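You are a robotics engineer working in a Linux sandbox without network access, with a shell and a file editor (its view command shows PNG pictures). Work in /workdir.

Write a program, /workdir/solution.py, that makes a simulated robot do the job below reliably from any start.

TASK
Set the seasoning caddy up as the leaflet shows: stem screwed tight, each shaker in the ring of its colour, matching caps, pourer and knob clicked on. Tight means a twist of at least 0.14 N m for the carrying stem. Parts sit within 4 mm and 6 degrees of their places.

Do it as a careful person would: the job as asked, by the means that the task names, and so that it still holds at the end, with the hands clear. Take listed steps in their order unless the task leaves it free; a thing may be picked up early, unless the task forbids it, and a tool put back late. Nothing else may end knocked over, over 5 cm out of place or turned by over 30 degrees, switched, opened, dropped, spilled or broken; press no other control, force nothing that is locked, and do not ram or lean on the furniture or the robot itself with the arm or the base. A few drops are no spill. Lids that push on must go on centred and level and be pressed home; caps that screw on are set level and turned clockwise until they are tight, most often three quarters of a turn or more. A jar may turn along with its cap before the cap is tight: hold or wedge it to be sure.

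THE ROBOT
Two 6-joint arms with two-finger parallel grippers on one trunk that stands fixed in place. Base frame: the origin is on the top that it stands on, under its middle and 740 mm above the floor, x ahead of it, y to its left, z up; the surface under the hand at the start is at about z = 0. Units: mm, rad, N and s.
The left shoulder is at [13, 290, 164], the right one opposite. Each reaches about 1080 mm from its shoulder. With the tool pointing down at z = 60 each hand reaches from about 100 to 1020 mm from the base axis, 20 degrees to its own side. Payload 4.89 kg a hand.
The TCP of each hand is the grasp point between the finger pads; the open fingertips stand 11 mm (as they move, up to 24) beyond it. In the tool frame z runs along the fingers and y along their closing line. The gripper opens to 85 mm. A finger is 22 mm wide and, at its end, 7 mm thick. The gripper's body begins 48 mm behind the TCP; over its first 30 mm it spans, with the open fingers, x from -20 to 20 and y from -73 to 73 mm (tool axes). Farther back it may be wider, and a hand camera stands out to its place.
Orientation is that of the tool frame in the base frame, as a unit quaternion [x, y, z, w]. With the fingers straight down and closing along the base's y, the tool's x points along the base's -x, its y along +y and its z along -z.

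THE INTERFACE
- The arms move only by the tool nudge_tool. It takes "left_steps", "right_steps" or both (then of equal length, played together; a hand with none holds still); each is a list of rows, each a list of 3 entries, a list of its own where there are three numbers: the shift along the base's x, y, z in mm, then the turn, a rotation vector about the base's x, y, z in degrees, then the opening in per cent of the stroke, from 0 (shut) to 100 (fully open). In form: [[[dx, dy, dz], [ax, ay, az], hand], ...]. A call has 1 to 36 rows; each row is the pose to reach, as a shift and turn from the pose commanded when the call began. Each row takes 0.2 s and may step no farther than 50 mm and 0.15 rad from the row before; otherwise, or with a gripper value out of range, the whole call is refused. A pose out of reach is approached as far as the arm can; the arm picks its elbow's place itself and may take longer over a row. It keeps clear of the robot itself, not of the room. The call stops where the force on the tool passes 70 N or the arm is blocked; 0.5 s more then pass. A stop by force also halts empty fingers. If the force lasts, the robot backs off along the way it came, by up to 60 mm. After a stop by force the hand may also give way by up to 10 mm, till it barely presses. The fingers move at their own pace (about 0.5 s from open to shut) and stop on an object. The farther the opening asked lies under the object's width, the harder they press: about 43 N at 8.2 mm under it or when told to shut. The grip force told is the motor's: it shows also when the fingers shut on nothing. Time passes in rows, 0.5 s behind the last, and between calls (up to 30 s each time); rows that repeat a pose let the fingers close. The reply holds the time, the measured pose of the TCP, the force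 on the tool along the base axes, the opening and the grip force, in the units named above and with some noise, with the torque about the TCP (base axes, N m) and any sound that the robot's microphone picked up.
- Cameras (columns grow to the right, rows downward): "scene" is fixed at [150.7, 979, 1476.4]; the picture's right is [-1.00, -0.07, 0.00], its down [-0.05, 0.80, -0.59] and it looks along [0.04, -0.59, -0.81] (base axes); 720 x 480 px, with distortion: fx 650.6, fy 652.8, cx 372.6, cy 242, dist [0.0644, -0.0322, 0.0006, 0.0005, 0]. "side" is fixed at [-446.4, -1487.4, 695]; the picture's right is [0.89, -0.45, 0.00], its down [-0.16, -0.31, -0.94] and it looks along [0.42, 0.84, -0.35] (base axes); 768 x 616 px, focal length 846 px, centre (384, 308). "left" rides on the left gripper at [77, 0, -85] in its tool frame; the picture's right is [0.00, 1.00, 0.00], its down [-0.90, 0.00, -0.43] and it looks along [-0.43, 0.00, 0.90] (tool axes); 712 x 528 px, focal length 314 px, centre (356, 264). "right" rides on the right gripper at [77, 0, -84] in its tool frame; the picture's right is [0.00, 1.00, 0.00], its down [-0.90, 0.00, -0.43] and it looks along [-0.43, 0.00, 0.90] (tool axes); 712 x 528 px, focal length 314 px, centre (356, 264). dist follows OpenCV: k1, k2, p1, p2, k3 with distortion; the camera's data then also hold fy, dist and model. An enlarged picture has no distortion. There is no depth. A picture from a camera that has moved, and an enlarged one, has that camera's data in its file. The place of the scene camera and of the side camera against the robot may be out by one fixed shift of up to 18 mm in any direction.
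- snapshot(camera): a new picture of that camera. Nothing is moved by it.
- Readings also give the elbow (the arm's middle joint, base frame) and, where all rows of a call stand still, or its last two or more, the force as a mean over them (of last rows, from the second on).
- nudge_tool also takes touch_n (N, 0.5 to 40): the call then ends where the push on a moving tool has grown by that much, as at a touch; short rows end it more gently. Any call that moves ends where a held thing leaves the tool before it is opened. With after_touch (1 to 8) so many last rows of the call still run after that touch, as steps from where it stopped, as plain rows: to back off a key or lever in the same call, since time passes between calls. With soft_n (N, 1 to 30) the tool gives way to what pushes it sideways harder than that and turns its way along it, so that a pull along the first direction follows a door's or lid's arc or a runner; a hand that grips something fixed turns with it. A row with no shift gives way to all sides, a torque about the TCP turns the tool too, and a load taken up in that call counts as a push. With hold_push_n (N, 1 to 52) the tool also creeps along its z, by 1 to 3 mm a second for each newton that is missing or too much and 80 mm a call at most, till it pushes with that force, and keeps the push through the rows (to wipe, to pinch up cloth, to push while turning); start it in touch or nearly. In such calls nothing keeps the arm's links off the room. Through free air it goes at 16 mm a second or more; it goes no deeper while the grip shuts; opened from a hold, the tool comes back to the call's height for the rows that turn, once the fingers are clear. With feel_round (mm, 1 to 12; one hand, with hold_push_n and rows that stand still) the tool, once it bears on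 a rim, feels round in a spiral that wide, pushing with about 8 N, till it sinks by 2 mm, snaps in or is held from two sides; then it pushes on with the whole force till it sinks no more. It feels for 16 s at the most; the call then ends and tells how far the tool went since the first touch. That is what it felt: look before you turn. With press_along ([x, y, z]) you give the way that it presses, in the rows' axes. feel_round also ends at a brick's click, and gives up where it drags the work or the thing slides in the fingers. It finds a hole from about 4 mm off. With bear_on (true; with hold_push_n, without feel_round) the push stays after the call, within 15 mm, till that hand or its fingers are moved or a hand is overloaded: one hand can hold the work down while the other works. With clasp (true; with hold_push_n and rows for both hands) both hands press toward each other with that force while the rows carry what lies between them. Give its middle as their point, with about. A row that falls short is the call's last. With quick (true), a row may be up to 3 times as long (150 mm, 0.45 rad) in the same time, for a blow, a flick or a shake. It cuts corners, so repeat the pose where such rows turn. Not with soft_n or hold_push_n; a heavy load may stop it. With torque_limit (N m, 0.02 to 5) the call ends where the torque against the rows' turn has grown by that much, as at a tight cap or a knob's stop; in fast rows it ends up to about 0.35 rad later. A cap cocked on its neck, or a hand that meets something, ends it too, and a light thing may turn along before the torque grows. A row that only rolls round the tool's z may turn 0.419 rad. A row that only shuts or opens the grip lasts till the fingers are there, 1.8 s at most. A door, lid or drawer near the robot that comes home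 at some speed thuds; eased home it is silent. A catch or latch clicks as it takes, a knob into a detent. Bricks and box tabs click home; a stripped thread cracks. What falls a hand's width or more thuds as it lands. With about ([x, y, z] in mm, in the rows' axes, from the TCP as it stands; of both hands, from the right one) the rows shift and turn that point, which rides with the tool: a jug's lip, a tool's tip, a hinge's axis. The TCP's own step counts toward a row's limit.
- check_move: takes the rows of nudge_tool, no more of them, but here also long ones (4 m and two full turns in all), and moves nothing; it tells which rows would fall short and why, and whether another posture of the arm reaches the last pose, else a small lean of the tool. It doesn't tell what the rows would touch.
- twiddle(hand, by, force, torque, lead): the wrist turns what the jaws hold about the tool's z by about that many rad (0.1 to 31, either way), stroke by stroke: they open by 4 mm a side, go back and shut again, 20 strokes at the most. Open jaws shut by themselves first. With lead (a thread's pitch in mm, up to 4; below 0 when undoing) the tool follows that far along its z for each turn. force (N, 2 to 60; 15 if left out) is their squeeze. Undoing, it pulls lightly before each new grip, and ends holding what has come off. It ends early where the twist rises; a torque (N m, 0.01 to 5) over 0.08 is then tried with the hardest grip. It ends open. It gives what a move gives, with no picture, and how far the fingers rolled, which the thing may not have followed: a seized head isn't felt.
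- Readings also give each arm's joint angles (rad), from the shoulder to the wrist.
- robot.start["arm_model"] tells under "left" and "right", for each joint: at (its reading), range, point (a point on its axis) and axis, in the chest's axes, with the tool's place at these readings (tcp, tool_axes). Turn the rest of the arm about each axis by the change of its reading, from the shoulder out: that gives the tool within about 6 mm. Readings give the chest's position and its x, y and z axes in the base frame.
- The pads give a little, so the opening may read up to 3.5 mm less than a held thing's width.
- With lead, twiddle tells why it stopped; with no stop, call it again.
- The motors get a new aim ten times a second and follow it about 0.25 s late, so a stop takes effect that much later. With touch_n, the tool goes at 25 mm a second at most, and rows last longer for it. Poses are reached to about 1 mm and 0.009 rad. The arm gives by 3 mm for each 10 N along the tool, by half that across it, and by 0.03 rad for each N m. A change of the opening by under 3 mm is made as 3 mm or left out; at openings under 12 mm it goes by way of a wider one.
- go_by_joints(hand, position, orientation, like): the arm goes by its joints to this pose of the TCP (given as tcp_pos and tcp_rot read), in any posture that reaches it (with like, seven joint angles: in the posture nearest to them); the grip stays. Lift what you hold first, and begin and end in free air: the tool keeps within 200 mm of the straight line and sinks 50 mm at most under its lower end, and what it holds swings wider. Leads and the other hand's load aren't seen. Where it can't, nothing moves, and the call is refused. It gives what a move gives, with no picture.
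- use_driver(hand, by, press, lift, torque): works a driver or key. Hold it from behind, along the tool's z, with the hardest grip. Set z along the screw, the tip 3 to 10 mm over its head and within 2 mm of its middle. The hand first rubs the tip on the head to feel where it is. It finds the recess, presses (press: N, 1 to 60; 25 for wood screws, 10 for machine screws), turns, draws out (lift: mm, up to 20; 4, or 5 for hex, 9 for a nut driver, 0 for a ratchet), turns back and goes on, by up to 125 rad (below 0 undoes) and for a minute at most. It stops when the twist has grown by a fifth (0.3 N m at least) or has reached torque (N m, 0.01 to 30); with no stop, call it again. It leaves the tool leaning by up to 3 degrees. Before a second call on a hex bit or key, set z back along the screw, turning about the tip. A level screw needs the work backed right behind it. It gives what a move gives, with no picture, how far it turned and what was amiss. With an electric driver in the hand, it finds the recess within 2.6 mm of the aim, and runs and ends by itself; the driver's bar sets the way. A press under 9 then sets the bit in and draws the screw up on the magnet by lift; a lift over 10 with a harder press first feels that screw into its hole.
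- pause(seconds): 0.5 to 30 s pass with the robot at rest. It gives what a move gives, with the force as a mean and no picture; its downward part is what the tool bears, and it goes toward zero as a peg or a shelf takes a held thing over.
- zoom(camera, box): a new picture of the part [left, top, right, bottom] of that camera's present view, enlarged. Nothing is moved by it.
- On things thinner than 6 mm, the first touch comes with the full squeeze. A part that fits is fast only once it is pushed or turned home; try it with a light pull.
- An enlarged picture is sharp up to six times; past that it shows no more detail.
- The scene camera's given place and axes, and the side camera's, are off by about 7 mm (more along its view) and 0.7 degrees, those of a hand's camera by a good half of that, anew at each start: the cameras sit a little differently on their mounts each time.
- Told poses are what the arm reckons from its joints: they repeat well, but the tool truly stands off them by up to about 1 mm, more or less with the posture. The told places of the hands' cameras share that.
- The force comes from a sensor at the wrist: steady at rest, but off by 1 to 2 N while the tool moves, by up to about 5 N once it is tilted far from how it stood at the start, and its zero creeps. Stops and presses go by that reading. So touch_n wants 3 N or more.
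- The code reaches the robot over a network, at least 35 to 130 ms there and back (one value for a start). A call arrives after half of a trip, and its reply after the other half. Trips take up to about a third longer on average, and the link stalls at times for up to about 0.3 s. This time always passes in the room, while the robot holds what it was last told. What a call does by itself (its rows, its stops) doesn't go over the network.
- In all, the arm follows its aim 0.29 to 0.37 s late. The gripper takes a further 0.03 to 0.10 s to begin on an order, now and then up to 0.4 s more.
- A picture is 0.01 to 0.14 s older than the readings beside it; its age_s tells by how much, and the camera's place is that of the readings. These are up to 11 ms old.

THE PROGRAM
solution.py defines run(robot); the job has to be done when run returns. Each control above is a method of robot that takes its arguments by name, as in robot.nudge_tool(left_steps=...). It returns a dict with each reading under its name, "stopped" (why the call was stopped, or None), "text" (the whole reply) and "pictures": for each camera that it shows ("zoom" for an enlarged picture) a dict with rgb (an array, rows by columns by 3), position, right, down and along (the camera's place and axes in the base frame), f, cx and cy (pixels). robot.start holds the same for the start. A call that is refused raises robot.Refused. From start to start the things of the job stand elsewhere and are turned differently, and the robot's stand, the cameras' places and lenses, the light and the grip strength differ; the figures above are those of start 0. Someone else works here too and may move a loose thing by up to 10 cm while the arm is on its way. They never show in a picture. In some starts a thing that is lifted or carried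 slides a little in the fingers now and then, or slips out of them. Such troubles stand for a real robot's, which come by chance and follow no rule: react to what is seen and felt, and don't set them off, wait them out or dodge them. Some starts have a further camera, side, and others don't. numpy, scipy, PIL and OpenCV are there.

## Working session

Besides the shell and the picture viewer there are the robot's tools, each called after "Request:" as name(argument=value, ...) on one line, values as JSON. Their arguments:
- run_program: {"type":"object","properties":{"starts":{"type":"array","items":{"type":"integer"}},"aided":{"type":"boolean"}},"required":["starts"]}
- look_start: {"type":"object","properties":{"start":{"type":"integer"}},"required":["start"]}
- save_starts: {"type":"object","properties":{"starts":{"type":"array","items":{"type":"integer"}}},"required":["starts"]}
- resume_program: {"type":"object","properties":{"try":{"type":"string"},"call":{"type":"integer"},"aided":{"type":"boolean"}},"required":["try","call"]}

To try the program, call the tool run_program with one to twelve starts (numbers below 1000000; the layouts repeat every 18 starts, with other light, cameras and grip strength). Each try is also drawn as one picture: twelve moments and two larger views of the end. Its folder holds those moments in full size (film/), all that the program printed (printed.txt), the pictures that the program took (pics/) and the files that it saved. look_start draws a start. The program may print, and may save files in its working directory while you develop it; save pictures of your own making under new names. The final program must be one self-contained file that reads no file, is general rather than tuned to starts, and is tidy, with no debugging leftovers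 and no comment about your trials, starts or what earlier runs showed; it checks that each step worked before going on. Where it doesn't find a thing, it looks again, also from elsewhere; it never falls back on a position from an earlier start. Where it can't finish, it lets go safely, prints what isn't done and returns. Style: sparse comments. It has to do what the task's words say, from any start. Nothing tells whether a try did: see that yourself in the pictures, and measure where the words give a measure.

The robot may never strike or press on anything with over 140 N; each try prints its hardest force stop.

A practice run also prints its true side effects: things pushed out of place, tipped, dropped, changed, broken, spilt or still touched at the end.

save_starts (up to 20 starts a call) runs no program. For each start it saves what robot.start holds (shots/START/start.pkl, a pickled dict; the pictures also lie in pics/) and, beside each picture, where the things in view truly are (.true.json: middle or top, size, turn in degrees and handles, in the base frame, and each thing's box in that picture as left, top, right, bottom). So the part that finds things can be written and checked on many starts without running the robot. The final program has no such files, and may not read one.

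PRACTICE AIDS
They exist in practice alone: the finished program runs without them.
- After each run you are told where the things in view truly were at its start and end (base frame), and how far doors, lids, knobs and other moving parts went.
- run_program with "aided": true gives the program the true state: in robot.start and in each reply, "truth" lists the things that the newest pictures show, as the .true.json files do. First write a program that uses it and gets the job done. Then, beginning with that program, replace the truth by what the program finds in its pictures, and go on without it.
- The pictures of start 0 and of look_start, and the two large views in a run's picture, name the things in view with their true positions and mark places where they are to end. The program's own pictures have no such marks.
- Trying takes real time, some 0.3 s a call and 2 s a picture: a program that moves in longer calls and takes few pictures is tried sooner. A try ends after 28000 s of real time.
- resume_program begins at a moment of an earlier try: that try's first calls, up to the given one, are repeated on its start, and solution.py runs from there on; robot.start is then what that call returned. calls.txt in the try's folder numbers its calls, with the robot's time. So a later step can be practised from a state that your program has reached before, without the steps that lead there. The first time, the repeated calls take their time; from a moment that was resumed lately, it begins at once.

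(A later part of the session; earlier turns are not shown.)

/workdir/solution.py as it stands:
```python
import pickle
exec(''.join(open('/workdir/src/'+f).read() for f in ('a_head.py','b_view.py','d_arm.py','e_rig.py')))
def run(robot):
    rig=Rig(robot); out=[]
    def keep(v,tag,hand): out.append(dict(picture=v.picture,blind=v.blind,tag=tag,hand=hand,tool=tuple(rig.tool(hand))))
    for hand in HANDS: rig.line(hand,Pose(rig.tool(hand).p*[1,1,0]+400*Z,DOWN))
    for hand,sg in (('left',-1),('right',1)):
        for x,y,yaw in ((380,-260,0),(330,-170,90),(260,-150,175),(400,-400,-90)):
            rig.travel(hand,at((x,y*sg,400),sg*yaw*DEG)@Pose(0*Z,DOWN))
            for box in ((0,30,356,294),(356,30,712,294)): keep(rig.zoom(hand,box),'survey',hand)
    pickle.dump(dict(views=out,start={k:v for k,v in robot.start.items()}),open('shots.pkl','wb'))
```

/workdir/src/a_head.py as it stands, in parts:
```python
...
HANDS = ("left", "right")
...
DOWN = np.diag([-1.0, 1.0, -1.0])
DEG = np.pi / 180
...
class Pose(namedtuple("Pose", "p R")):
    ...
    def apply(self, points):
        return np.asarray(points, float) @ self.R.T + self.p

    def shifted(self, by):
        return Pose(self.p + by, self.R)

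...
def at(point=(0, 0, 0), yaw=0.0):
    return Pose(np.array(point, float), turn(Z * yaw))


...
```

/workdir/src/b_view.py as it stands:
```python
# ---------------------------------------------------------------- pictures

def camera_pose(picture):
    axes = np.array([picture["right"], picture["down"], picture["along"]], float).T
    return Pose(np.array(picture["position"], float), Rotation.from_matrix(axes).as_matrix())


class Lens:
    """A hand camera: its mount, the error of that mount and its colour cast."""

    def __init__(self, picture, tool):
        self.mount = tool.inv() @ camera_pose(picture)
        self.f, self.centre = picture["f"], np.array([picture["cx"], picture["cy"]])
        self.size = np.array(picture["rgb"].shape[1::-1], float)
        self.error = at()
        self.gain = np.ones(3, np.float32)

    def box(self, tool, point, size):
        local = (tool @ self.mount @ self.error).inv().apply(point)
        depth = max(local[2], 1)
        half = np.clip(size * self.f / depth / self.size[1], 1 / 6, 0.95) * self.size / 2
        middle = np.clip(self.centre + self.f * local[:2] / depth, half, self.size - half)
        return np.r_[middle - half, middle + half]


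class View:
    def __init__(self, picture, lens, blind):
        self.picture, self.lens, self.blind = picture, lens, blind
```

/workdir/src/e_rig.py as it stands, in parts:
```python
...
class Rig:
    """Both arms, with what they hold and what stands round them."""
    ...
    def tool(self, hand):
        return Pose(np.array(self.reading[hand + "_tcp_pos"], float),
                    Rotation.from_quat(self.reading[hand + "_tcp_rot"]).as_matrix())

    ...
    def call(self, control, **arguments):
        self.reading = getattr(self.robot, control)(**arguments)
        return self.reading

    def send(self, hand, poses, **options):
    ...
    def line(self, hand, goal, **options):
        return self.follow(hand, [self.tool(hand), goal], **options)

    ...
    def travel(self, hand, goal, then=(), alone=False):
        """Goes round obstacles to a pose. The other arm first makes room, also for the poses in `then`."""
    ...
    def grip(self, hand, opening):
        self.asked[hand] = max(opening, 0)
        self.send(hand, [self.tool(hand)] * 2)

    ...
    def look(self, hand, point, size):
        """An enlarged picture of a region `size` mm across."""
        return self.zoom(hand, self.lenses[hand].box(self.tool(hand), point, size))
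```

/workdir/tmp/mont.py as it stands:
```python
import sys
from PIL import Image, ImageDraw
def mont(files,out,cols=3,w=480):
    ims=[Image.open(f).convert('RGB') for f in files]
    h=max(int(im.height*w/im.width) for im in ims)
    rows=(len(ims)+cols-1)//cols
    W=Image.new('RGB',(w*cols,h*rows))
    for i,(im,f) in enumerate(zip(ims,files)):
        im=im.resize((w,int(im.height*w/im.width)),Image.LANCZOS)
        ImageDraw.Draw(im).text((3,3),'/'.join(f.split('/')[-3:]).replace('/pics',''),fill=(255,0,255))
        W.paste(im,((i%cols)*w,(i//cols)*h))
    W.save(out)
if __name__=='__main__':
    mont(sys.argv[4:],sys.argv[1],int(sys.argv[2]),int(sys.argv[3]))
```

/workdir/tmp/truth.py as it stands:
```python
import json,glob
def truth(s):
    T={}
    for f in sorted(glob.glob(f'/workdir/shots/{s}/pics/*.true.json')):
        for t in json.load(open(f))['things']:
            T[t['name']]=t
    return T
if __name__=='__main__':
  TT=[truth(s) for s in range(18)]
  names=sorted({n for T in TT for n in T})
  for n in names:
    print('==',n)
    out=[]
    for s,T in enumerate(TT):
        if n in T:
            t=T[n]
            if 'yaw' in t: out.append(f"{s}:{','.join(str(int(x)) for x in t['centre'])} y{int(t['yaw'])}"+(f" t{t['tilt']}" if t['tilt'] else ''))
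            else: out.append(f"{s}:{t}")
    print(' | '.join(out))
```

View /workdir/start0/pics/000_scene.png

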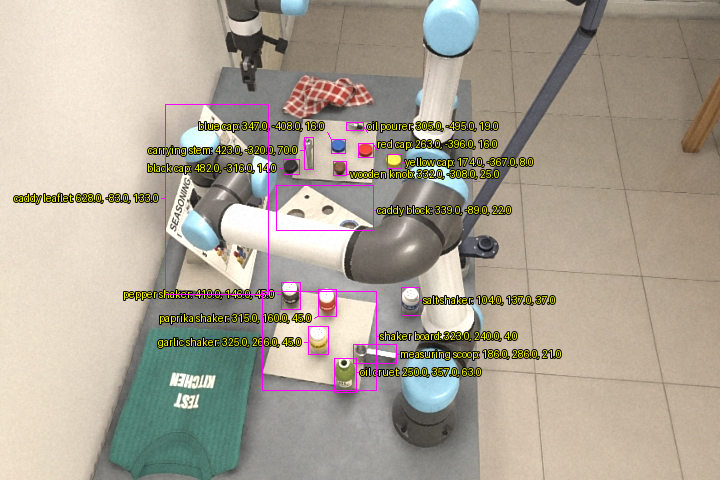

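```bash
cd /workdir; python - <<'E'
import sys; sys.path.insert(0,'tmp')
from truth import truth
for n,t in truth(0).items(): print(n,{k:v for k,v in t.items() if k not in('name','box')})
E
python tmp/truth.py | cut -c1-900
```

```text
caddy block {'centre': [339.0, -89.0, 22.0], 'size': [300.0, 150.0, 44.0], 'yaw': -33.0, 'tilt': 0, 'foot_top_z': [0.0, 44.0]}
paprika shaker {'centre': [315.0, 160.0, 45.0], 'size': [44.0, 44.0, 74.0], 'yaw': -96.0, 'tilt': 0, 'foot_top_z': [8.0, 82.0]}
pepper shaker {'centre': [410.0, 146.0, 45.0], 'size': [44.0, 44.0, 74.0], 'yaw': -123.0, 'tilt': 0, 'foot_top_z': [8.0, 82.0]}
garlic shaker {'centre': [325.0, 266.0, 45.0], 'size': [44.0, 44.0, 74.0], 'yaw': 120.0, 'tilt': 0, 'foot_top_z': [8.0, 82.0]}
salt shaker {'centre': [104.0, 137.0, 37.0], 'size': [44.0, 44.0, 74.0], 'yaw': -82.0, 'tilt': 0, 'foot_top_z': [0.0, 74.0]}
oil cruet {'centre': [250.0, 357.0, 63.0], 'size': [50.0, 50.0, 110.0], 'yaw': 169.0, 'tilt': 0, 'foot_top_z': [8.0, 118.0]}
measuring scoop {'centre': [186.0, 286.0, 21.0], 'size': [102.0, 32.0, 32.0], 'yaw': 177.0, 'tilt': 7, 'foot_top_z': [-1.0, 44.0]}
red cap {'centre': [263.0, -396.0, 16.0], 'size': [44.0, 44.0, 16.0], 'yaw': -54.0, 'tilt': 0, 'foot_top_z': [8.0, 24.0]}
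black cap {'centre': [482.0, -316.0, 14.0], 'size': [44.0, 44.0, 16.0], 'yaw': -138.0, 'tilt': 16, 'foot_top_z': [-2.0, 30.0]}
yellow cap {'centre': [174.0, -367.0, 8.0], 'size': [44.0, 44.0, 16.0], 'yaw': 173.0, 'tilt': 0, 'foot_top_z': [0.0, 16.0]}
blue cap {'centre': [347.0, -408.0, 16.0], 'size': [44.0, 44.0, 16.0], 'yaw': 76.0, 'tilt': 0, 'foot_top_z': [8.0, 24.0]}
oil pourer {'centre': [305.0, -495.0, 19.0], 'size': [21.0, 21.0, 54.0], 'yaw': 93.0, 'tilt': 90, 'foot_top_z': [8.0, 29.0]}
carrying stem {'centre': [423.0, -320.0, 70.0], 'size': [25.0, 25.0, 124.0], 'yaw': -90.0, 'tilt': 0, 'foot_top_z': [8.0, 132.0]}
wooden knob {'centre': [332.0, -308.0, 25.0], 'size': [38.0, 38.0, 34.0], 'yaw': -25.0, 'tilt': 0, 'foot_top_z': [8.0, 42.0]}
caddy leaflet {'centre': [628.0, -83.0, 133.0], 'size': [420.0, 193.0, 265.0], 'yaw': -89.0, 'tilt': 0, 'foot_top_z': [0.0, 265.0]}
shaker board {'centre': [323.0, 240.0, 4.0], 'size': [240.0, 240.0, 8.0], 'yaw': -96.0, 'tilt': 0, 'foot_top_z': [0.0, 8.0]}
== black cap
0:482,-316,14 y-138 t16 | 1:110,-259,8 y-163 | 2:450,-290,16 y121 | 3:266,-185,16 y-4 | 4:65,-199,8 y40 | 5:130,-255,8 y76 | 6:198,-265,8 y100 | 7:121,-250,8 y23 | 8:272,-256,16 y-90 | 9:491,-237,12 y-156 t12 | 10:85,-242,8 y45 | 11:430,-106,8 y110 | 12:448,-441,16 y-68 | 13:250,-242,16 y-41 | 14:541,-302,8 y177 | 15:413,-214,8 y67 | 16:143,-266,8 y-70 | 17:250,-263,16 y-176
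== blue cap
0:347,-408,16 y76 | 1:340,-382,16 y94 | 2:352,-267,16 y-18 | 3:364,-271,16 y22 | 4:367,-302,16 y1 | 5:320,-306,16 y-65 | 6:367,-271,16 y29 | 7:266,-344,16 y-3 | 8:358,-284,16 y103 | 9:371,-308,16 y78 | 10:333,-370,16 y-90 | 11:283,-320,16 y-90 | 12:366,-391,16 y8 | 13:303,-354,16 y-144 | 14:358,-340,16 y116 | 15:366,-359,16 y-94 | 16:395,-381,16 y-11 | 17:316,-270,16 y-87
== caddy block
0:339,-89,22 y-33 | 1:282,-93,22 y-98 | 2:278,6,22 y-148 | 3:326,73,22 y-91 | 4:266,11,22 y-77 | 5:266,-24,22 y-89 | 6:299,-27,22 y-13 | 7:241,-50,22 y-89 | 8:280,13,22 y-42 | 9:262,-7,22 y-39 | 10:280,-71,22 y174 | 11:240,-24,22 y-79 | 12:297,-92,22 y-98 | 13:312,-12,22 y-91 | 14:278,-14,22 y19 | 15:269,-81,22 y-96 | 16:302,-67,22 y-89 | 17:318,5,22 y-92
== caddy leaflet
0:628,-83,133 y-89 | 1:647,-45,133 y-88 | 2:611,-16,133 y-95 | 3:633,30,133 y-89 | 4:638,25,133 y-88 | 5:591,-64,133 y-87 | 6:641,-18,133 y-88 | 7:590,-83,133 y-94 | 8:632,64,133 y-90 | 9:646,2,133 y-86 | 10:653,-44,133 y-87 | 11:589,8,133 y-95 | 12:621,-53,133 y-84 | 13:609,-73,133 y-89 | 14:636,-1,133 y-97 | 15:624,-39,133 y-93 | 16:619,-121,133 y-90 | 17:636,53,133 y-96
== cap board
1:353,-400,13 y-90 | 3:374,-245,13 y-89 | 5:316,-327,13 y-86 | 6:382,-287,13 y-86 | 10:353,-400,13 y-90 | 13:312,-349,13 y-90 | 16:353,-400,13 y-90
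== carrying stem
0:423,-320,70 y-90 | 1:423,-320,70 y-90 | 2:423,-220,70 y-90 | 3:443,-164,70 y-89 | 4:423,-220,70 y-90 | 5:380,-242,70 y-86 | 6:446,-202,70 y-86 | 7:373,-270,70 y-90 | 8:423,-220,70 y-90 | 9:423,-220,70 y-90 | 10:423,-320,70 y-90 | 11:373,-270,70 y-90 | 12:423,-320,70 y-90 | 13:382,-269,70 y-90 | 14:423,-270,70 y-90 | 15:423,-320,70 y-90 | 16:423,-320,70 y-90 | 17:404,-215,70 y-87
== garlic shaker
0:325,266,45 y120 | 1:293,224,45 y-6 | 2:326,317,45 y-97 | 3:328,394,45 y-93 | 4:318,325,45 y-90 | 5:261,283,45 y-86 | 6:284,330,45 y-85 | 7:224,300,45 y30 | 8:318,325,45 y-90 | 9:318,316,45 y-96 | 10:318,225,45 y-90 | 11:268,275,45 y-90 | 12:331,217,45 y-88 | 13:278,284,45 y-29 | 14:333,282,45 y-87 | 15:355,244,45 y-148 | 16:318,235,45 y-85 | 17:324,329,45 y-88
== measuring scoop
0:186,286,21 y177 t7 | 1:227,367,20 y-52 t5 | 2:361,429,24 y-16 | 3:204,426,20 y-32 t5 | 4:391,509,16 y14 | 5:373,357,24 y90 | 6:187,360,24 y102 | 7:319,452,16 y-10 | 8:183,355,21 y-142 t8 | 9:364,416,21 y94 t7 | 10:348,443,16 y24 | 11:172,366,21 y93 t7 | 12:252,411,16 y-25 | 13:424,271,24 y-107 | 14:301,395,20 y-92 t5 | 15:351,346,20 y-43 t5 | 16:341,434,16 y-24 | 17:212,361,24 y-81
== oil cruet
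0:250,357,63 y169 | 1:423,172,63 y32 | 2:522,233,24 y87 t91 | 3:355,509,63 y180 | 4:439,248,63 y154 | 5:423,39,55 y-28 | 6:390,351,63 y-73 | 7:353,280,63 y-90 | 8:485,280,55 y-69 | 9:589,285,55 y89 | 10:431,288,63 y92 | 11:390,86,55 y7 | 12:125,269,23 y-94 t92 | 13:458,48,55 y-103 | 14:533,111,24 y-176 t91 | 15:509,158,42 y56 t68 | 16:400,176,63 y-108 | 17:402,270,63 y45
== oil pourer
0:305,-495,19 y93 t90 | 1:249,-311,19 y-55 t90 | 2:198,-225,11 y-102 t90 | 3:518,-239,11 y-14 t90 | 4:288,-392,18 y56 t90 | 5:443,-170,10 y50 t90 | 6:463,-334,19 y35 t90 | 7:423,-200,11 y161 t90 | 8:496,-250,10 y0 t90 | 9:479,-110,11 y-9 t90 | 10:379,-313,19 y51 t90 | 11:243,-229,19 y15 t90 | 12:442,-192,11 y-116 t90 | 13:433,-287,19 y154 t90 | 14:303,-418,19 y56 t90 | 15:298,-343,19 y-30 t90 | 16:176,-505,10 y29 t90 | 17:296,-403,19 y51 t90
== paprika shaker
0:315,160,45 y-96 | 1:316,139,45 y-89 | 2:321,237,45 y-97 | 3:329,314,45 y-93 | 4:348,238,45 y-71 | 5:47,188,37 y171 | 6:295,250,45 y-85 | 7:227,186,45 y59 | 8:353,247,45 y-7 | 9:314,236,45 y-96 | 10:293,147,45 y-169 | 11:229,197,45 y-135 | 12:338,137,45 y-88 | 13:323,195,45 y-90 | 14:143,192,37 y-39 | 15:318,139,45 y-88 | 16:330,156,45 y-85 | 17:331,249,45 y-88
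== pepper shaker
0:410,146,45 y-123 | 1:333,395,37 y-72 | 2:431,329,45 y108 | 3:470,262,37 y-2 | 4:250,512,22 y1 t90 | 5:85,305,22 y92 t90 | 6:453,143,37 y-101 | 7:456,188,22 y-95 t89 | 8:378,521,37 y-152 | 9:481,90,37 y115 | 10:131,297,22 y-89 t90 | 11:288,443,37 y138 | 12:331,335,45 y-92 | 13:368,471,37 y-174 | 14:421,393,45 y-166 | 15:441,38,37 y149 | 16:220,299,45 y108 | 17:418,420,45 y-29
== red cap
0:263,-396,16 y-54 | 1:274,-441,16 y8 | 2:204,-289,8 y145 | 3:245,-255,14 y-69 t16 | 4:224,-316,14 y-116 t16 | 5:219,-405,16 y-8 | 6:299,-314,16 y-86 | 7:187,-336,16 y8 | 8:204,-314,8 y26 | 9:234,-316,16 y-171 | 10:235,-462,16 y-86 | 11:189,-381,16 y154 | 12:204,-418,8 y-6 | 13:208,-332,16 y76 | 14:229,-378,15 y48 t20 | 15:243,-454,16 y26 | 16:191,-403,8 y-35 | 17:286,-346,16 y171
== salt shaker
0:104,137,37 y-82 | 1:133,142,22 y92 t90 | 2:242,252,45 y-97 | 3:132,308,22 y90 t90 | 4:217,265,45 y47 | 5:191,203,45 y-86 | 6:180,240,45 y0 | 7:81,185,37 y22 | 8:141,238,22 y-84 t90 | 9:204,250,45 y43 | 10:69,138,37 y-119 | 11:86,211,22 y99 t89 | 12:152,91,22 y96 t90 | 13:243,200,45 y-90 | 14:323,209,45 y128 | 15:239,153,45 y79 | 16:213,155,45 y-9 | 17:250,239,45 y-50
== shaker board
0:323,240,4 y-96 | 11:273,275,4 y-90 | 14:338,283,4 y-87 | 15:315,219,4 y-88
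== teal t-shirt
2:{'name': 'teal t-shirt', 'centre': [613.0, 508.0, 11.0], 'corners': [[471.0, 670.0, 10.0], [475.0, 351.0, 26.0], [750.0, 349.0, 7.0], [754.0, 672.0, 12.0]], 'top_z': 33.0, 'own_corners': [[567.0, 665.0, 9.0], [659.0, 665.0, 10.0], [713.0, 563.0, 10.0], [512.0, 563.0, 10.0]], 'lies_open': 0.28, 'neck': [613.0, 691.0, 2.0], 'box': [240, 164, 419, 245]} | 4:{'name': 'teal t-shirt', 'centre': [613.0, 508.0, 11.0], 'corners': [[471.0, 670.0, 10.0], [475.0, 351.0, 26.0], [750.0, 349.0, 7.0], [754.0, 672.0, 12.0]], 'top_z': 33.0, 'own_corners': [[567.0, 665.0, 9.0], [659.0, 665.0, 10.0], [713.0, 563.0, 10.0], [512.0, 563.0, 10.0]], 'lies_open': 0.28, 'neck': [613.0, 691.0, 2.0], 'box': [0, 442, 298, 616]} | 7:{'name': 'teal t-shirt', 'centre': [563.0, 458.0, 11.0], 'corners': [[421.0, 620.0, 10.0], [425.0, 301.0, 26.0], [700.0, 299.0, 7.0], [704.0, 622.0, 12.0]], 'top_z': 33.0, 'own_corners':
== wooden knob
0:332,-308,25 y-25 | 1:429,-180,17 y-19 | 2:528,-316,17 y37 | 3:165,-106,17 y89 | 4:352,-202,25 y-117 | 5:414,-298,25 y-95 | 6:134,-180,17 y-136 | 7:436,-305,17 y-129 | 8:529,-407,17 y-90 | 9:177,-228,17 y112 | 10:548,-337,17 y-46 | 11:58,-241,17 y-170 | 12:251,-487,25 y125 | 13:459,-116,17 y-167 | 14:575,-377,17 y-131 | 15:544,-409,17 y-2 | 16:553,-415,17 y87 | 17:312,-190,25 y-104
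== yellow cap
0:174,-367,8 y173 | 1:551,-352,8 y148 | 2:315,-361,16 y-15 | 3:201,-379,8 y-32 | 4:473,-105,8 y-165 | 5:234,-277,16 y-17 | 6:291,-387,16 y-104 | 7:505,-436,8 y-33 | 8:136,-208,8 y122 | 9:634,-319,8 y46 | 10:359,-473,16 y-178 | 11:549,-337,8 y74 | 12:96,-255,8 y29 | 13:441,-410,14 y-28 t15 | 14:270,-266,16 y-105 | 15:225,-334,14 y48 t16 | 16:376,-486,16 y79 | 17:469,-384,14 y92 t18
```

```bash
cd /workdir; cat > tmp/t1.py <<'E'
import pickle,sys
exec(''.join(open('/workdir/src/'+f).read() for f in ('a_head.py','b_view.py','d_arm.py','e_rig.py')))
LOG=open('log.txt','w',buffering=1)
def say(*a): print(*a,file=LOG)
def rep(tag,r,h):
    say(f"[{r['time']:.1f}] {tag}: pos {r[h+'_tcp_pos']} F {r[h+'_force']} M {r[h+'_moment']} w {r[h+'_width']} gf {r[h+'_gripper_force']} stop {r['stopped']}")
    extra=[l for l in r['text'].split('\n') if not l.startswith(('time','left_','right_','chest'))]
    if extra: say('     ',extra)
def down(p,yaw=0): return at(p,yaw)@Pose(0*Z,DOWN)
def run(robot):
    rig=Rig(robot)
    for hand in HANDS: rig.line(hand,Pose(rig.tool(hand).p*[1,1,0]+400*Z,DOWN))
    B=at((339,-89,0),-33*DEG)
    h='right'
    def pick(h,p,w,yaw=0,op=None):
        rig.asked[h]=op or min(85,w+30)
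        rig.travel(h,down(np.array(p)+[0,0,90],yaw)); 
        rep('down',rig.line(h,down(p,yaw)),h)
        rig.grip(h,w-9); rep('grip',rig.reading,h)
        rig.look(h,p,90)
    pick(h,(423,-320,122),25)
    rep('lift',rig.line(h,down((423,-320,200))),h); rig.look(h,(423,-320,130),140)
    s=B.apply((12,20,0))
    rig.travel(h,down(s+[0,0,200])); rep('over',rig.line(h,down(s+[0,0,114+44+6])),h); rig.look(h,s+[0,0,50],90)
    rep('touch',rig.line(h,down(s+[0,0,114+25]),touch_n=5),h); rig.look(h,s+[0,0,50],90)
    for i in range(4):
        r=rig.call('twiddle',hand=h,by=12.0,force=20,torque=0.3,lead=1.0); rep('twiddle',r,h); say(list(r)); rig.look(h,s+[0,0,50],90)
        if r['stopped']: break
    rig.asked[h]=60; rig.grip(h,60)
    rig.line(h,rig.tool(h).shifted(80*Z))
E
cp tmp/t1.py solution.py
```

```text
(no output)
```

Request:
run_program(starts=[0])

```text
start 0: the program ran to its end; ended at 140 s after 21 calls; force stops 0; side effects: none; picture: runs/007_start0/film.png
truly, at the start (base frame, mm): caddy block middle [339.0, -89.0, 22.0], turned -33.0 degrees; paprika shaker middle [315.0, 160.0, 45.0], turned -96.0 degrees; pepper shaker middle [410.0, 146.0, 45.0], turned -123.0 degrees; garlic shaker middle [325.0, 266.0, 45.0], turned 120.0 degrees; salt shaker middle [104.0, 137.0, 37.0], turned -82.0 degrees; oil cruet middle [250.0, 357.0, 63.0], turned 169.0 degrees; measuring scoop middle [186.0, 286.0, 21.0], turned 177.0 degrees; red cap middle [263.0, -396.0, 16.0], turned -54.0 degrees; black cap middle [482.0, -316.0, 14.0], turned -138.0 degrees; yellow cap middle [174.0, -367.0, 8.0], turned 173.0 degrees; blue cap middle [347.0, -408.0, 16.0], turned 76.0 degrees; oil pourer middle [305.0, -495.0, 19.0], turned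 93.0 degrees; carrying stem middle [423.0, -320.0, 70.0], turned -90.0 degrees; wooden knob middle [332.0, -308.0, 25.0], turned -25.0 degrees; caddy leaflet middle [628.0, -83.0, 133.0], turned -89.0 degrees; shaker board middle [323.0, 240.0, 4.0], turned -96.0 degrees
truly, at the end (base frame, mm): caddy block middle [339.0, -89.0, 22.0], turned -33.0 degrees; paprika shaker middle [315.0, 160.0, 45.0], turned -96.0 degrees; pepper shaker middle [410.0, 146.0, 45.0], turned -123.0 degrees; garlic shaker middle [325.0, 266.0, 45.0], turned 120.0 degrees; salt shaker middle [104.0, 137.0, 37.0], turned -82.0 degrees; oil cruet middle [250.0, 357.0, 63.0], turned 169.0 degrees; measuring scoop middle [186.0, 286.0, 21.0], turned 177.0 degrees; red cap middle [263.0, -396.0, 16.0], turned -54.0 degrees; black cap middle [482.0, -316.0, 14.0], turned -138.0 degrees; yellow cap middle [174.0, -367.0, 8.0], turned 173.0 degrees; blue cap middle [347.0, -408.0, 16.0], turned 76.0 degrees; oil pourer middle [306.0, -493.0, 18.0], turned 75.0 degrees; carrying stem middle [360.0, -79.0, 94.0], turned -90.0 degrees; wooden knob middle [332.0, -308.0, 25.0], turned -25.0 degrees; caddy leaflet middle [628.0, -83.0, 133.0], turned -89.0 degrees; shaker board middle [323.0, 240.0, 4.0], turned -96.0 degrees
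```

```bash
cd /workdir; cat runs/007_start0/log.txt | cut -c1-700; cat runs/007_start0/calls.txt | cut -c1-150; ls runs/007_start0/pics; python tmp/mont.py tmp/a.png 3 480 runs/007_start0/pics/*zoom*.png
```

```text
[6.9] down: pos [422.9, -319.5, 121.5] F [-0.4, -0.3, -0.4] M [0.03, -0.06, 0.01] w 55.2 gf 0.1 stop None
      ["right joints allow a turn about the tool's z of: [3.142, -2.967]"]
[9.2] grip: pos [423.0, -319.5, 121.7] F [0.1, -0.1, -0.3] M [0.02, 0.02, 0.0] w 24.8 gf 42.3 stop None
      ["right joints allow a turn about the tool's z of: [3.142, -2.967]"]
[10.7] lift: pos [422.8, -320.3, 199.8] F [-0.2, -0.3, -1.3] M [0.06, -0.04, -0.02] w 24.8 gf 42.8 stop None
      ["right joints allow a turn about the tool's z of: [3.142, -2.967]"]
[14.3] over: pos [359.8, -79.2, 164.0] F [-0.1, -0.2, -0.9] M [0.01, 0.0, 0.0] w 24.8 gf 42.6 stop None
      ["right joints allow a turn about the tool's z of: [2.443, -3.491]"]
[16.1] touch: pos [359.8, -79.0, 149.9] F [-0.6, 0.2, 0.6] M [0.06, 0.05, 0.02] w 24.8 gf 42.0 stop stopped in row 1 (right hand): the force on the tool changed by as much as was asked; the commanded pose now lies on the row's line, as far along as the tool got
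      ["right joints allow a turn about the tool's z of: [2.443, -3.491]", "stopped in row 1 (right hand): the force on the tool changed by as much as was asked; the commanded pose now lies on the row's line, as far along as the tool got"]
[68.1] twiddle: pos [359.0, -79.0, 147.7] F [0.0, -0.2, -0.2] M [0.03, 0.0, 0.0] w 37.6 gf 0.0 stop None
      ['fingers rolled: 12.008', 'strokes: 6']
['stopped', 'text', 'time', 'left_tcp_pos', 'left_tcp_rot', 'left_force', 'left_mean force', 'left_moment', 'left_width', 'left_gripper_force', 'left_joint angles', 'left_elbow', 'right_tcp_pos', 'right_tcp_rot', 'right_force', 'right_mean force', 'right_moment', 'right_width', 'right_gripper_force', 'right_joint angles', 'right_elbow', 'chest position', 'chest axes', 'fingers rolled', 'strokes', 'pictures']
[111.2] twiddle: pos [359.3, -79.0, 145.5] F [0.3, -0.3, 0.0] M [0.07, 0.04, 0.0] w 37.6 gf 0.1 stop None
      ['fingers rolled: 12.008', 'strokes: 5']
['stopped', 'text', 'time', 'left_tcp_pos', 'left_tcp_rot', 'left_force', 'left_mean force', 'left_moment', 'left_width', 'left_gripper_force', 'left_joint angles', 'left_elbow', 'right_tcp_pos', 'right_tcp_rot', 'right_force', 'right_mean force', 'right_moment', 'right_width', 'right_gripper_force', 'right_joint angles', 'right_elbow', 'chest position', 'chest axes', 'fingers rolled', 'strokes', 'pictures']
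[136.8] twiddle: pos [359.4, -78.6, 145.1] F [0.3, 0.2, 0.1] M [-0.05, 0.04, -0.01] w 37.1 gf 0.1 stop the twist at the wrist rose to the torque asked for
      ['fingers rolled: 1.763', 'strokes: 3', 'stopped: the twist at the wrist rose to the torque asked for']
['stopped', 'text', 'time', 'left_tcp_pos', 'left_tcp_rot', 'left_force', 'left_mean force', 'left_moment', 'left_width', 'left_gripper_force', 'left_joint angles', 'left_elbow', 'right_tcp_pos', 'right_tcp_rot', 'right_force', 'right_mean force', 'right_moment', 'right_width', 'right_gripper_force', 'right_joint angles', 'right_elbow', 'chest position', 'chest axes', 'fingers rolled', 'strokes', 'pictures']
1 1.8 s nudge_tool
2 3.2 s nudge_tool
3 5.3 s nudge_tool
4 6.9 s nudge_tool
5 9.2 s nudge_tool
6 9.3 s zoom
7 10.7 s nudge_tool
8 10.8 s zoom
9 13.1 s nudge_tool
10 14.3 s nudge_tool
11 14.4 s zoom
12 16.1 s nudge_tool
13 16.2 s zoom
14 68.1 s twiddle
15 68.2 s zoom
16 111.2 s twiddle
17 111.3 s zoom
18 136.8 s twiddle
19 136.9 s zoom
20 138.3 s nudge_tool
21 139.8 s nudge_tool
000_left.json
000_left.png
000_right.json
000_right.png
000_scene.json
000_scene.png
000_side.json
000_side.png
007_zoom.json
007_zoom.png
010_zoom.json
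010_zoom.png
013_zoom.json
013_zoom.png
016_zoom.json
016_zoom.png
019_zoom.json
019_zoom.png
022_zoom.json
022_zoom.png
025_zoom.json
025_zoom.png
```

View /workdir/tmp/a.png

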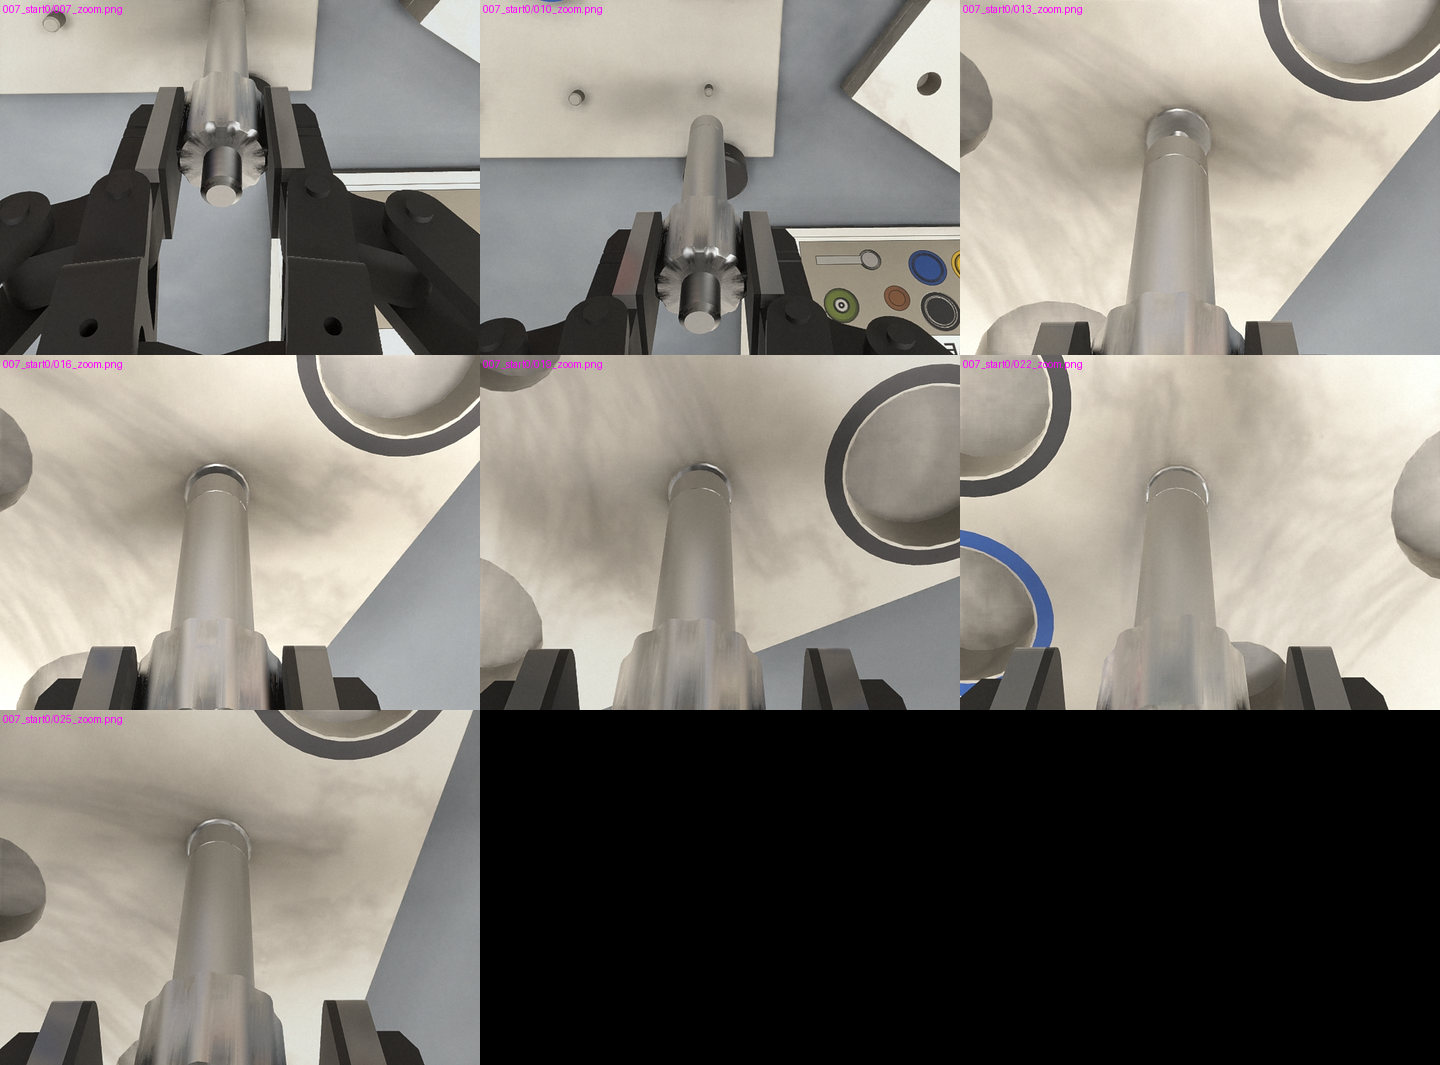

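```bash
cd /workdir; cat > tmp/dev0.py <<'E'
import pickle,sys
exec(''.join(open('/workdir/src/'+f).read() for f in ('a_head.py','b_view.py','d_arm.py','e_rig.py')))
LOG=open('log.txt','w',buffering=1)
def say(*a): print(*a,file=LOG)
def rep(tag,r,h):
    say(f"[{r['time']:.1f}] {tag}: pos {r[h+'_tcp_pos']} F {r[h+'_force']} M {r[h+'_moment']} w {r[h+'_width']} gf {r[h+'_gripper_force']} stop {str(r['stopped'])[:90]}")
    extra={k:v for k,v in r.items() if not k.startswith(('time','left','right','chest','text','stopped','pictures'))}
    if extra: say('     ',extra)
def down(p,yaw=0): return at(p,yaw)@Pose(0*Z,DOWN)
def resumed(robot,s):
    now=robot.start; say(list(now))
    robot.start=pickle.load(open(f'/workdir/shots/{s}/start.pkl','rb')); rig=Rig(robot); rig.reading=now
    return rig
E
cat > tmp/t2.py <<'E'
exec(open('/workdir/tmp/dev0.py').read())
def run(robot):
    rig=resumed(robot,0)
    B=at((339,-89,0),-33*DEG)
    def pick(h,p,w,yaw=0,op=None):
        rig.asked[h]=op or min(85,w+30)
        rig.travel(h,down(np.array(p)+[0,0,130],yaw)); 
        rep('down',rig.line(h,down(p,yaw)),h)
        rig.grip(h,w-9); rep('grip',rig.reading,h)
        rep('lift',rig.line(h,down(np.array(p)*[1,1,0]+[0,0,260],yaw)),h); rig.look(h,rig.tool(h).apply([0,0,20]),110)
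    def press(h,s,z,yaw,F,feel=None):
        rig.travel(h,down(s+[0,0,260],yaw)); rep('over',rig.line(h,down(s+[0,0,z+22],yaw)),h); rig.look(h,rig.tool(h).apply([0,0,35]),110)
        rep('touch',rig.line(h,down(s+[0,0,z-5],yaw),touch_n=5),h)
        for f in F:
            rep(f'push {f}',rig.send(h,[rig.tool(h)]*8,hold_push_n=f,**({'feel_round':feel} if feel else {})),h)
        rig.look(h,rig.tool(h).apply([0,0,35]),110)
    def free(h,w):
        rig.grip(h,w+14); rep('open',rig.reading,h)
        rig.line(h,Pose(rig.tool(h).p*[1,1,0]+260*Z,rig.tool(h).R))
    h='right'
    rig.line(h,Pose(rig.tool(h).p*[1,1,0]+260*Z,rig.tool(h).R))
    # knob: tips at 15
    pick(h,(332,-308,8+15+23),38)
    press(h,B.apply((12,20,0)),144+38,0,(10,20,30,45)); free(h,38)
    rig.travel(h,down((350,-350,300)))
    h='left'
    pick(h,(315,160,8+42+22),44)
    press(h,B.apply((-116,40,0))+[2.5,0,0],12+64,57*DEG,(10,),feel=5); free(h,44)
    pick(h,(250,357,8+54+21),50)
    press(h,B.apply((98,30,0)),12+75,-33*DEG,(10,)); free(h,50)
    rig.travel(h,down((350,350,300)))
    h='right'
    pick(h,(263,-396,8+3+22),44)
    press(h,B.apply((-116,40,0)),74+25,57*DEG,(10,20,30,45)); free(h,44)
E
cp tmp/t2.py solution.py
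```

```text
(no output)
```

Request:
resume_program(try="007_start0", call=21)

```text
start 0: the program crashed; ended at 181 s after 24 calls; force stops 0; side effects: none; picture: runs/008_start0/film.png
truly, at the start (base frame, mm): caddy block middle [339.0, -89.0, 22.0], turned -33.0 degrees; paprika shaker middle [315.0, 160.0, 45.0], turned -96.0 degrees; pepper shaker middle [410.0, 146.0, 45.0], turned -123.0 degrees; garlic shaker middle [325.0, 266.0, 45.0], turned 120.0 degrees; salt shaker middle [104.0, 137.0, 37.0], turned -82.0 degrees; oil cruet middle [250.0, 357.0, 63.0], turned 169.0 degrees; measuring scoop middle [186.0, 286.0, 21.0], turned 177.0 degrees; red cap middle [263.0, -396.0, 16.0], turned -54.0 degrees; black cap middle [482.0, -316.0, 14.0], turned -138.0 degrees; yellow cap middle [174.0, -367.0, 8.0], turned 173.0 degrees; blue cap middle [347.0, -408.0, 16.0], turned 76.0 degrees; oil pourer middle [305.0, -495.0, 19.0], turned 93.0 degrees; carrying stem middle [423.0, -320.0, 70.0], turned -90.0 degrees; wooden knob middle [332.0, -308.0, 25.0], turned -25.0 degrees; caddy leaflet middle [628.0, -83.0, 133.0], turned -89.0 degrees; shaker board middle [323.0, 240.0, 4.0], turned -96.0 degrees
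truly, at the end (base frame, mm): caddy block middle [339.0, -89.0, 22.0], turned -33.0 degrees; paprika shaker middle [299.0, 98.0, 37.0], turned -85.0 degrees; pepper shaker middle [410.0, 146.0, 45.0], turned -123.0 degrees; garlic shaker middle [325.0, 266.0, 45.0], turned 120.0 degrees; salt shaker middle [104.0, 137.0, 37.0], turned -82.0 degrees; oil cruet middle [250.0, 357.0, 63.0], turned 169.0 degrees; measuring scoop middle [186.0, 286.0, 21.0], turned 177.0 degrees; red cap middle [263.0, -396.0, 16.0], turned -54.0 degrees; black cap middle [482.0, -316.0, 14.0], turned -138.0 degrees; yellow cap middle [174.0, -367.0, 8.0], turned 173.0 degrees; blue cap middle [347.0, -408.0, 16.0], turned 76.0 degrees; oil pourer middle [306.0, -493.0, 18.0], turned 75.0 degrees; carrying stem middle [360.0, -79.0, 94.0], turned -90.0 degrees; wooden knob middle [360.0, -79.0, 161.0], turned -25.0 degrees; cap board middle [353.0, -400.0, 13.0], turned -90.0 degrees; shaker board middle [323.0, 240.0, 4.0], turned -96.0 degrees
Traceback (most recent call last):
  File "solution.py", line 28, in run
    press(h,B.apply((-116,40,0))+[2.5,0,0],12+64,57*DEG,(10,),feel=5); free(h,44)
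    ~~~~~^^^^^^^^^^^^^^^^^^^^^^^^^^^^^^^^^^^^^^^^^^^^^^^^^^^^^^^^^^^^
  File "solution.py", line 12, in press
    rig.travel(h,down(s+[0,0,260],yaw)); rep('over',rig.line(h,down(s+[0,0,z+22],yaw)),h); rig.look(h,rig.tool(h).apply([0,0,35]),110)
    ~~~~~~~~~~^^^^^^^^^^^^^^^^^^^^^^^^^
  File "<string>", line 392, in travel
  File "<string>", line 368, in drive
  File "<string>", line 364, in arrive
<run_path>.Trouble: the left arm did not arrive: stopped in row 6 (left hand): the held thing left the tool; the commanded pose is now the measured one
```

```bash
cd /workdir; cat runs/008_start0/log.txt | cut -c1-400; cat runs/008_start0/calls.txt | tail -12; python tmp/mont.py tmp/a.png 3 480 runs/008_start0/pics/*zoom*.png
```

```text
['stopped', 'text', 'time', 'left_tcp_pos', 'left_tcp_rot', 'left_force', 'left_moment', 'left_width', 'left_gripper_force', 'left_joint angles', 'left_elbow', 'right_tcp_pos', 'right_tcp_rot', 'right_force', 'right_moment', 'right_width', 'right_gripper_force', 'right_joint angles', 'right_elbow', "right joints allow a turn about the tool's z of", 'chest position', 'chest axes', 'pictures', 'arm_
[144.9] down: pos [331.2, -308.1, 47.1] F [-0.1, -0.4, -0.3] M [0.06, -0.02, 0.0] w 68.5 gf 0.1 stop None
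[147.2] grip: pos [331.1, -308.1, 47.3] F [-0.1, -0.6, -0.5] M [0.1, -0.04, -0.01] w 38.1 gf 42.0 stop None
[149.2] lift: pos [332.8, -307.9, 259.6] F [0.0, -0.1, -0.9] M [0.02, 0.0, -0.03] w 38.1 gf 41.8 stop None
[153.1] over: pos [360.2, -78.5, 203.5] F [-0.5, 0.0, -0.4] M [0.0, -0.06, 0.0] w 38.1 gf 42.4 stop None
[155.1] touch: pos [359.1, -78.7, 183.1] F [-1.5, 0.4, -2.7] M [0.11, -0.1, 0.03] w 38.1 gf 41.7 stop stopped in row 2 (right hand): the force on the tool changed by as much as was asked; the 
      {'heard': 'snap'}
[157.4] push 10: pos [359.2, -78.6, 183.1] F [-7.3, -2.5, 10.3] M [0.04, 0.01, 0.03] w 38.1 gf 41.7 stop None
[159.8] push 20: pos [359.3, -78.6, 182.8] F [-8.3, -3.7, 19.7] M [-0.03, 0.17, 0.05] w 38.1 gf 41.4 stop None
[162.2] push 30: pos [360.4, -78.5, 179.7] F [-7.7, -4.4, 26.9] M [-0.12, -0.02, 0.07] w 37.6 gf 41.6 stop None
[164.6] push 45: pos [362.1, -78.4, 155.1] F [0.5, -3.6, 19.2] M [0.02, 0.06, 0.08] w 39.2 gf 40.2 stop None
[166.6] open: pos [361.9, -78.5, 152.2] F [-0.6, -0.1, -0.2] M [0.0, -0.09, 0.01] w 52.8 gf 0.1 stop None
[174.9] down: pos [314.9, 160.3, 72.0] F [0.5, 0.0, 0.8] M [0.0, 0.1, 0.02] w 74.4 gf 0.1 stop None
[177.2] grip: pos [314.8, 159.8, 72.3] F [0.3, -0.5, 0.5] M [-0.05, 0.07, -0.01] w 43.5 gf 42.5 stop None
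[179.2] lift: pos [315.6, 160.1, 259.7] F [0.4, 0.0, -1.2] M [0.0, 0.05, 0.01] w 43.5 gf 41.4 stop None
34 162.2 s nudge_tool
35 164.6 s nudge_tool
36 164.7 s zoom
37 166.6 s nudge_tool
38 168.2 s nudge_tool
39 170.7 s nudge_tool
40 173.3 s nudge_tool
41 174.9 s nudge_tool
42 177.2 s nudge_tool
43 179.2 s nudge_tool
44 179.3 s zoom
45 181.4 s nudge_tool
```

View /workdir/tmp/a.png

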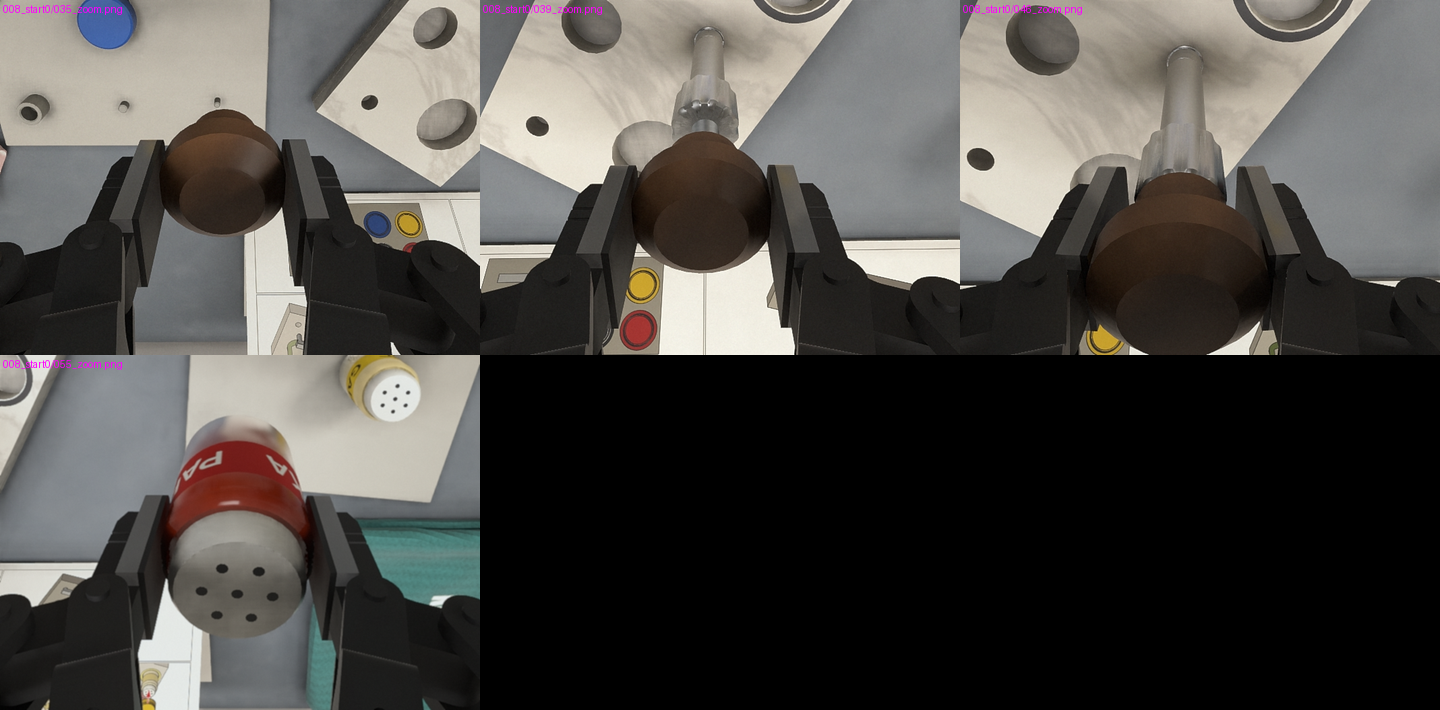

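View /workdir/runs/008_start0/film.png

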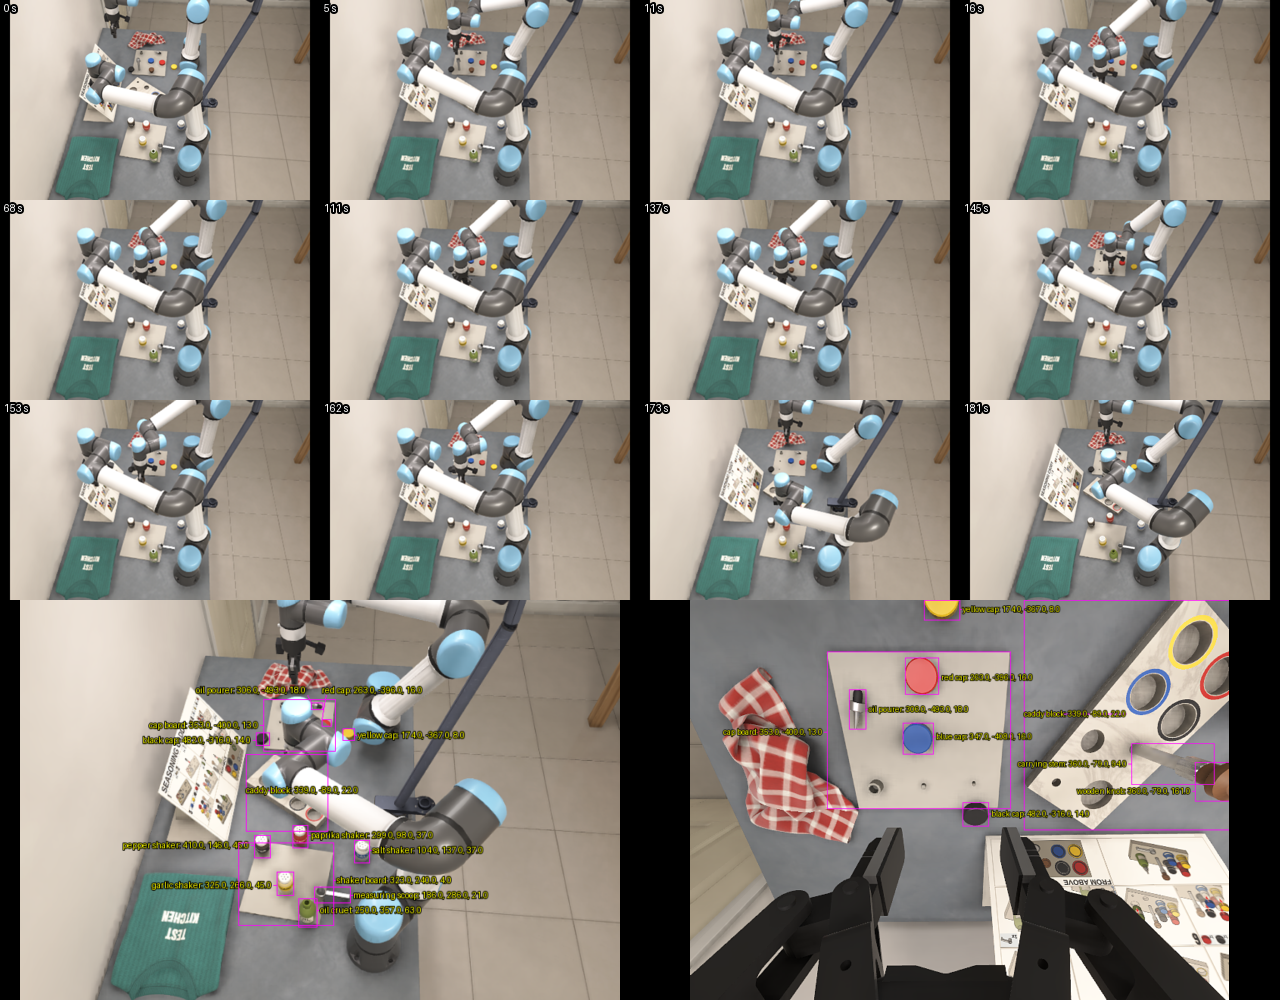

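```bash
cd /workdir
cat > tmp/t3.py <<'E'
exec(open('/workdir/tmp/dev0.py').read())
def run(robot):
    rig=resumed(robot,0)
    B=at((339,-89,0),-33*DEG)
    def pick(h,p,w,yaw=0,op=None):
        rig.asked[h]=op or min(85,w+30)
        rig.travel(h,down(np.array(p)*[1,1,0]+[0,0,260],yaw)); 
        rep('down',rig.line(h,down(p,yaw)),h)
        rig.grip(h,w-9); rep('grip',rig.reading,h)
        rep('lift',rig.line(h,down(np.array(p)*[1,1,0]+[0,0,260],yaw)),h); rig.look(h,rig.tool(h).apply([0,0,20]),110)
    def press(h,s,z,yaw,F,feel=None,over=22,pace=2):
        rig.travel(h,down(s+[0,0,260],yaw)); rep('over',rig.line(h,down(s+[0,0,z+over],yaw)),h); rig.look(h,rig.tool(h).apply([0,0,35]),110)
        rep('touch',rig.line(h,down(s+[0,0,z-5],yaw),touch_n=4,pace=pace),h)
        for f in F:
            rep(f'push {f}',rig.send(h,[rig.tool(h)]*8,hold_push_n=f,**({'feel_round':feel} if feel else {})),h)
        rig.look(h,rig.tool(h).apply([0,0,35]),110)
    def free(h,w):
        rig.grip(h,w+14); rep('open',rig.reading,h)
        rig.line(h,Pose(rig.tool(h).p*[1,1,0]+260*Z,rig.tool(h).R))
    h='left'
    pick(h,(299,98,42+22),44)
    press(h,B.apply((-116,40,0))+[2.5,0,0],12+64,57*DEG,(10,),feel=5,over=24); free(h,44)
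    pick(h,(325,266,8+42+22),44)
    press(h,B.apply((-116,-28,0))+[0,3.5,0],12+64,57*DEG,(10,),feel=5,over=24); free(h,44)
    pick(h,(250,357,8+54+21),50)
    press(h,B.apply((98,30,0)),12+75,-33*DEG,(10,),over=24); free(h,50)
    rig.travel(h,down((350,350,300)))
    h='right'
    pick(h,(263,-396,8+3+22),44)
    press(h,B.apply((-116,40,0)),74+25,57*DEG,(10,16,22),over=16,pace=1); free(h,44)
    pick(h,(174,-367,3+22),44,yaw=0) if 0 else None
    pick(h,(347,-408,8+3+22),44)
    press(h,B.apply((-116,-28,0))+[0,3,0],74+25,57*DEG,(20,),feel=5,over=16,pace=1); free(h,44)
E
cp tmp/t3.py solution.py
```

```text
(no output)
```

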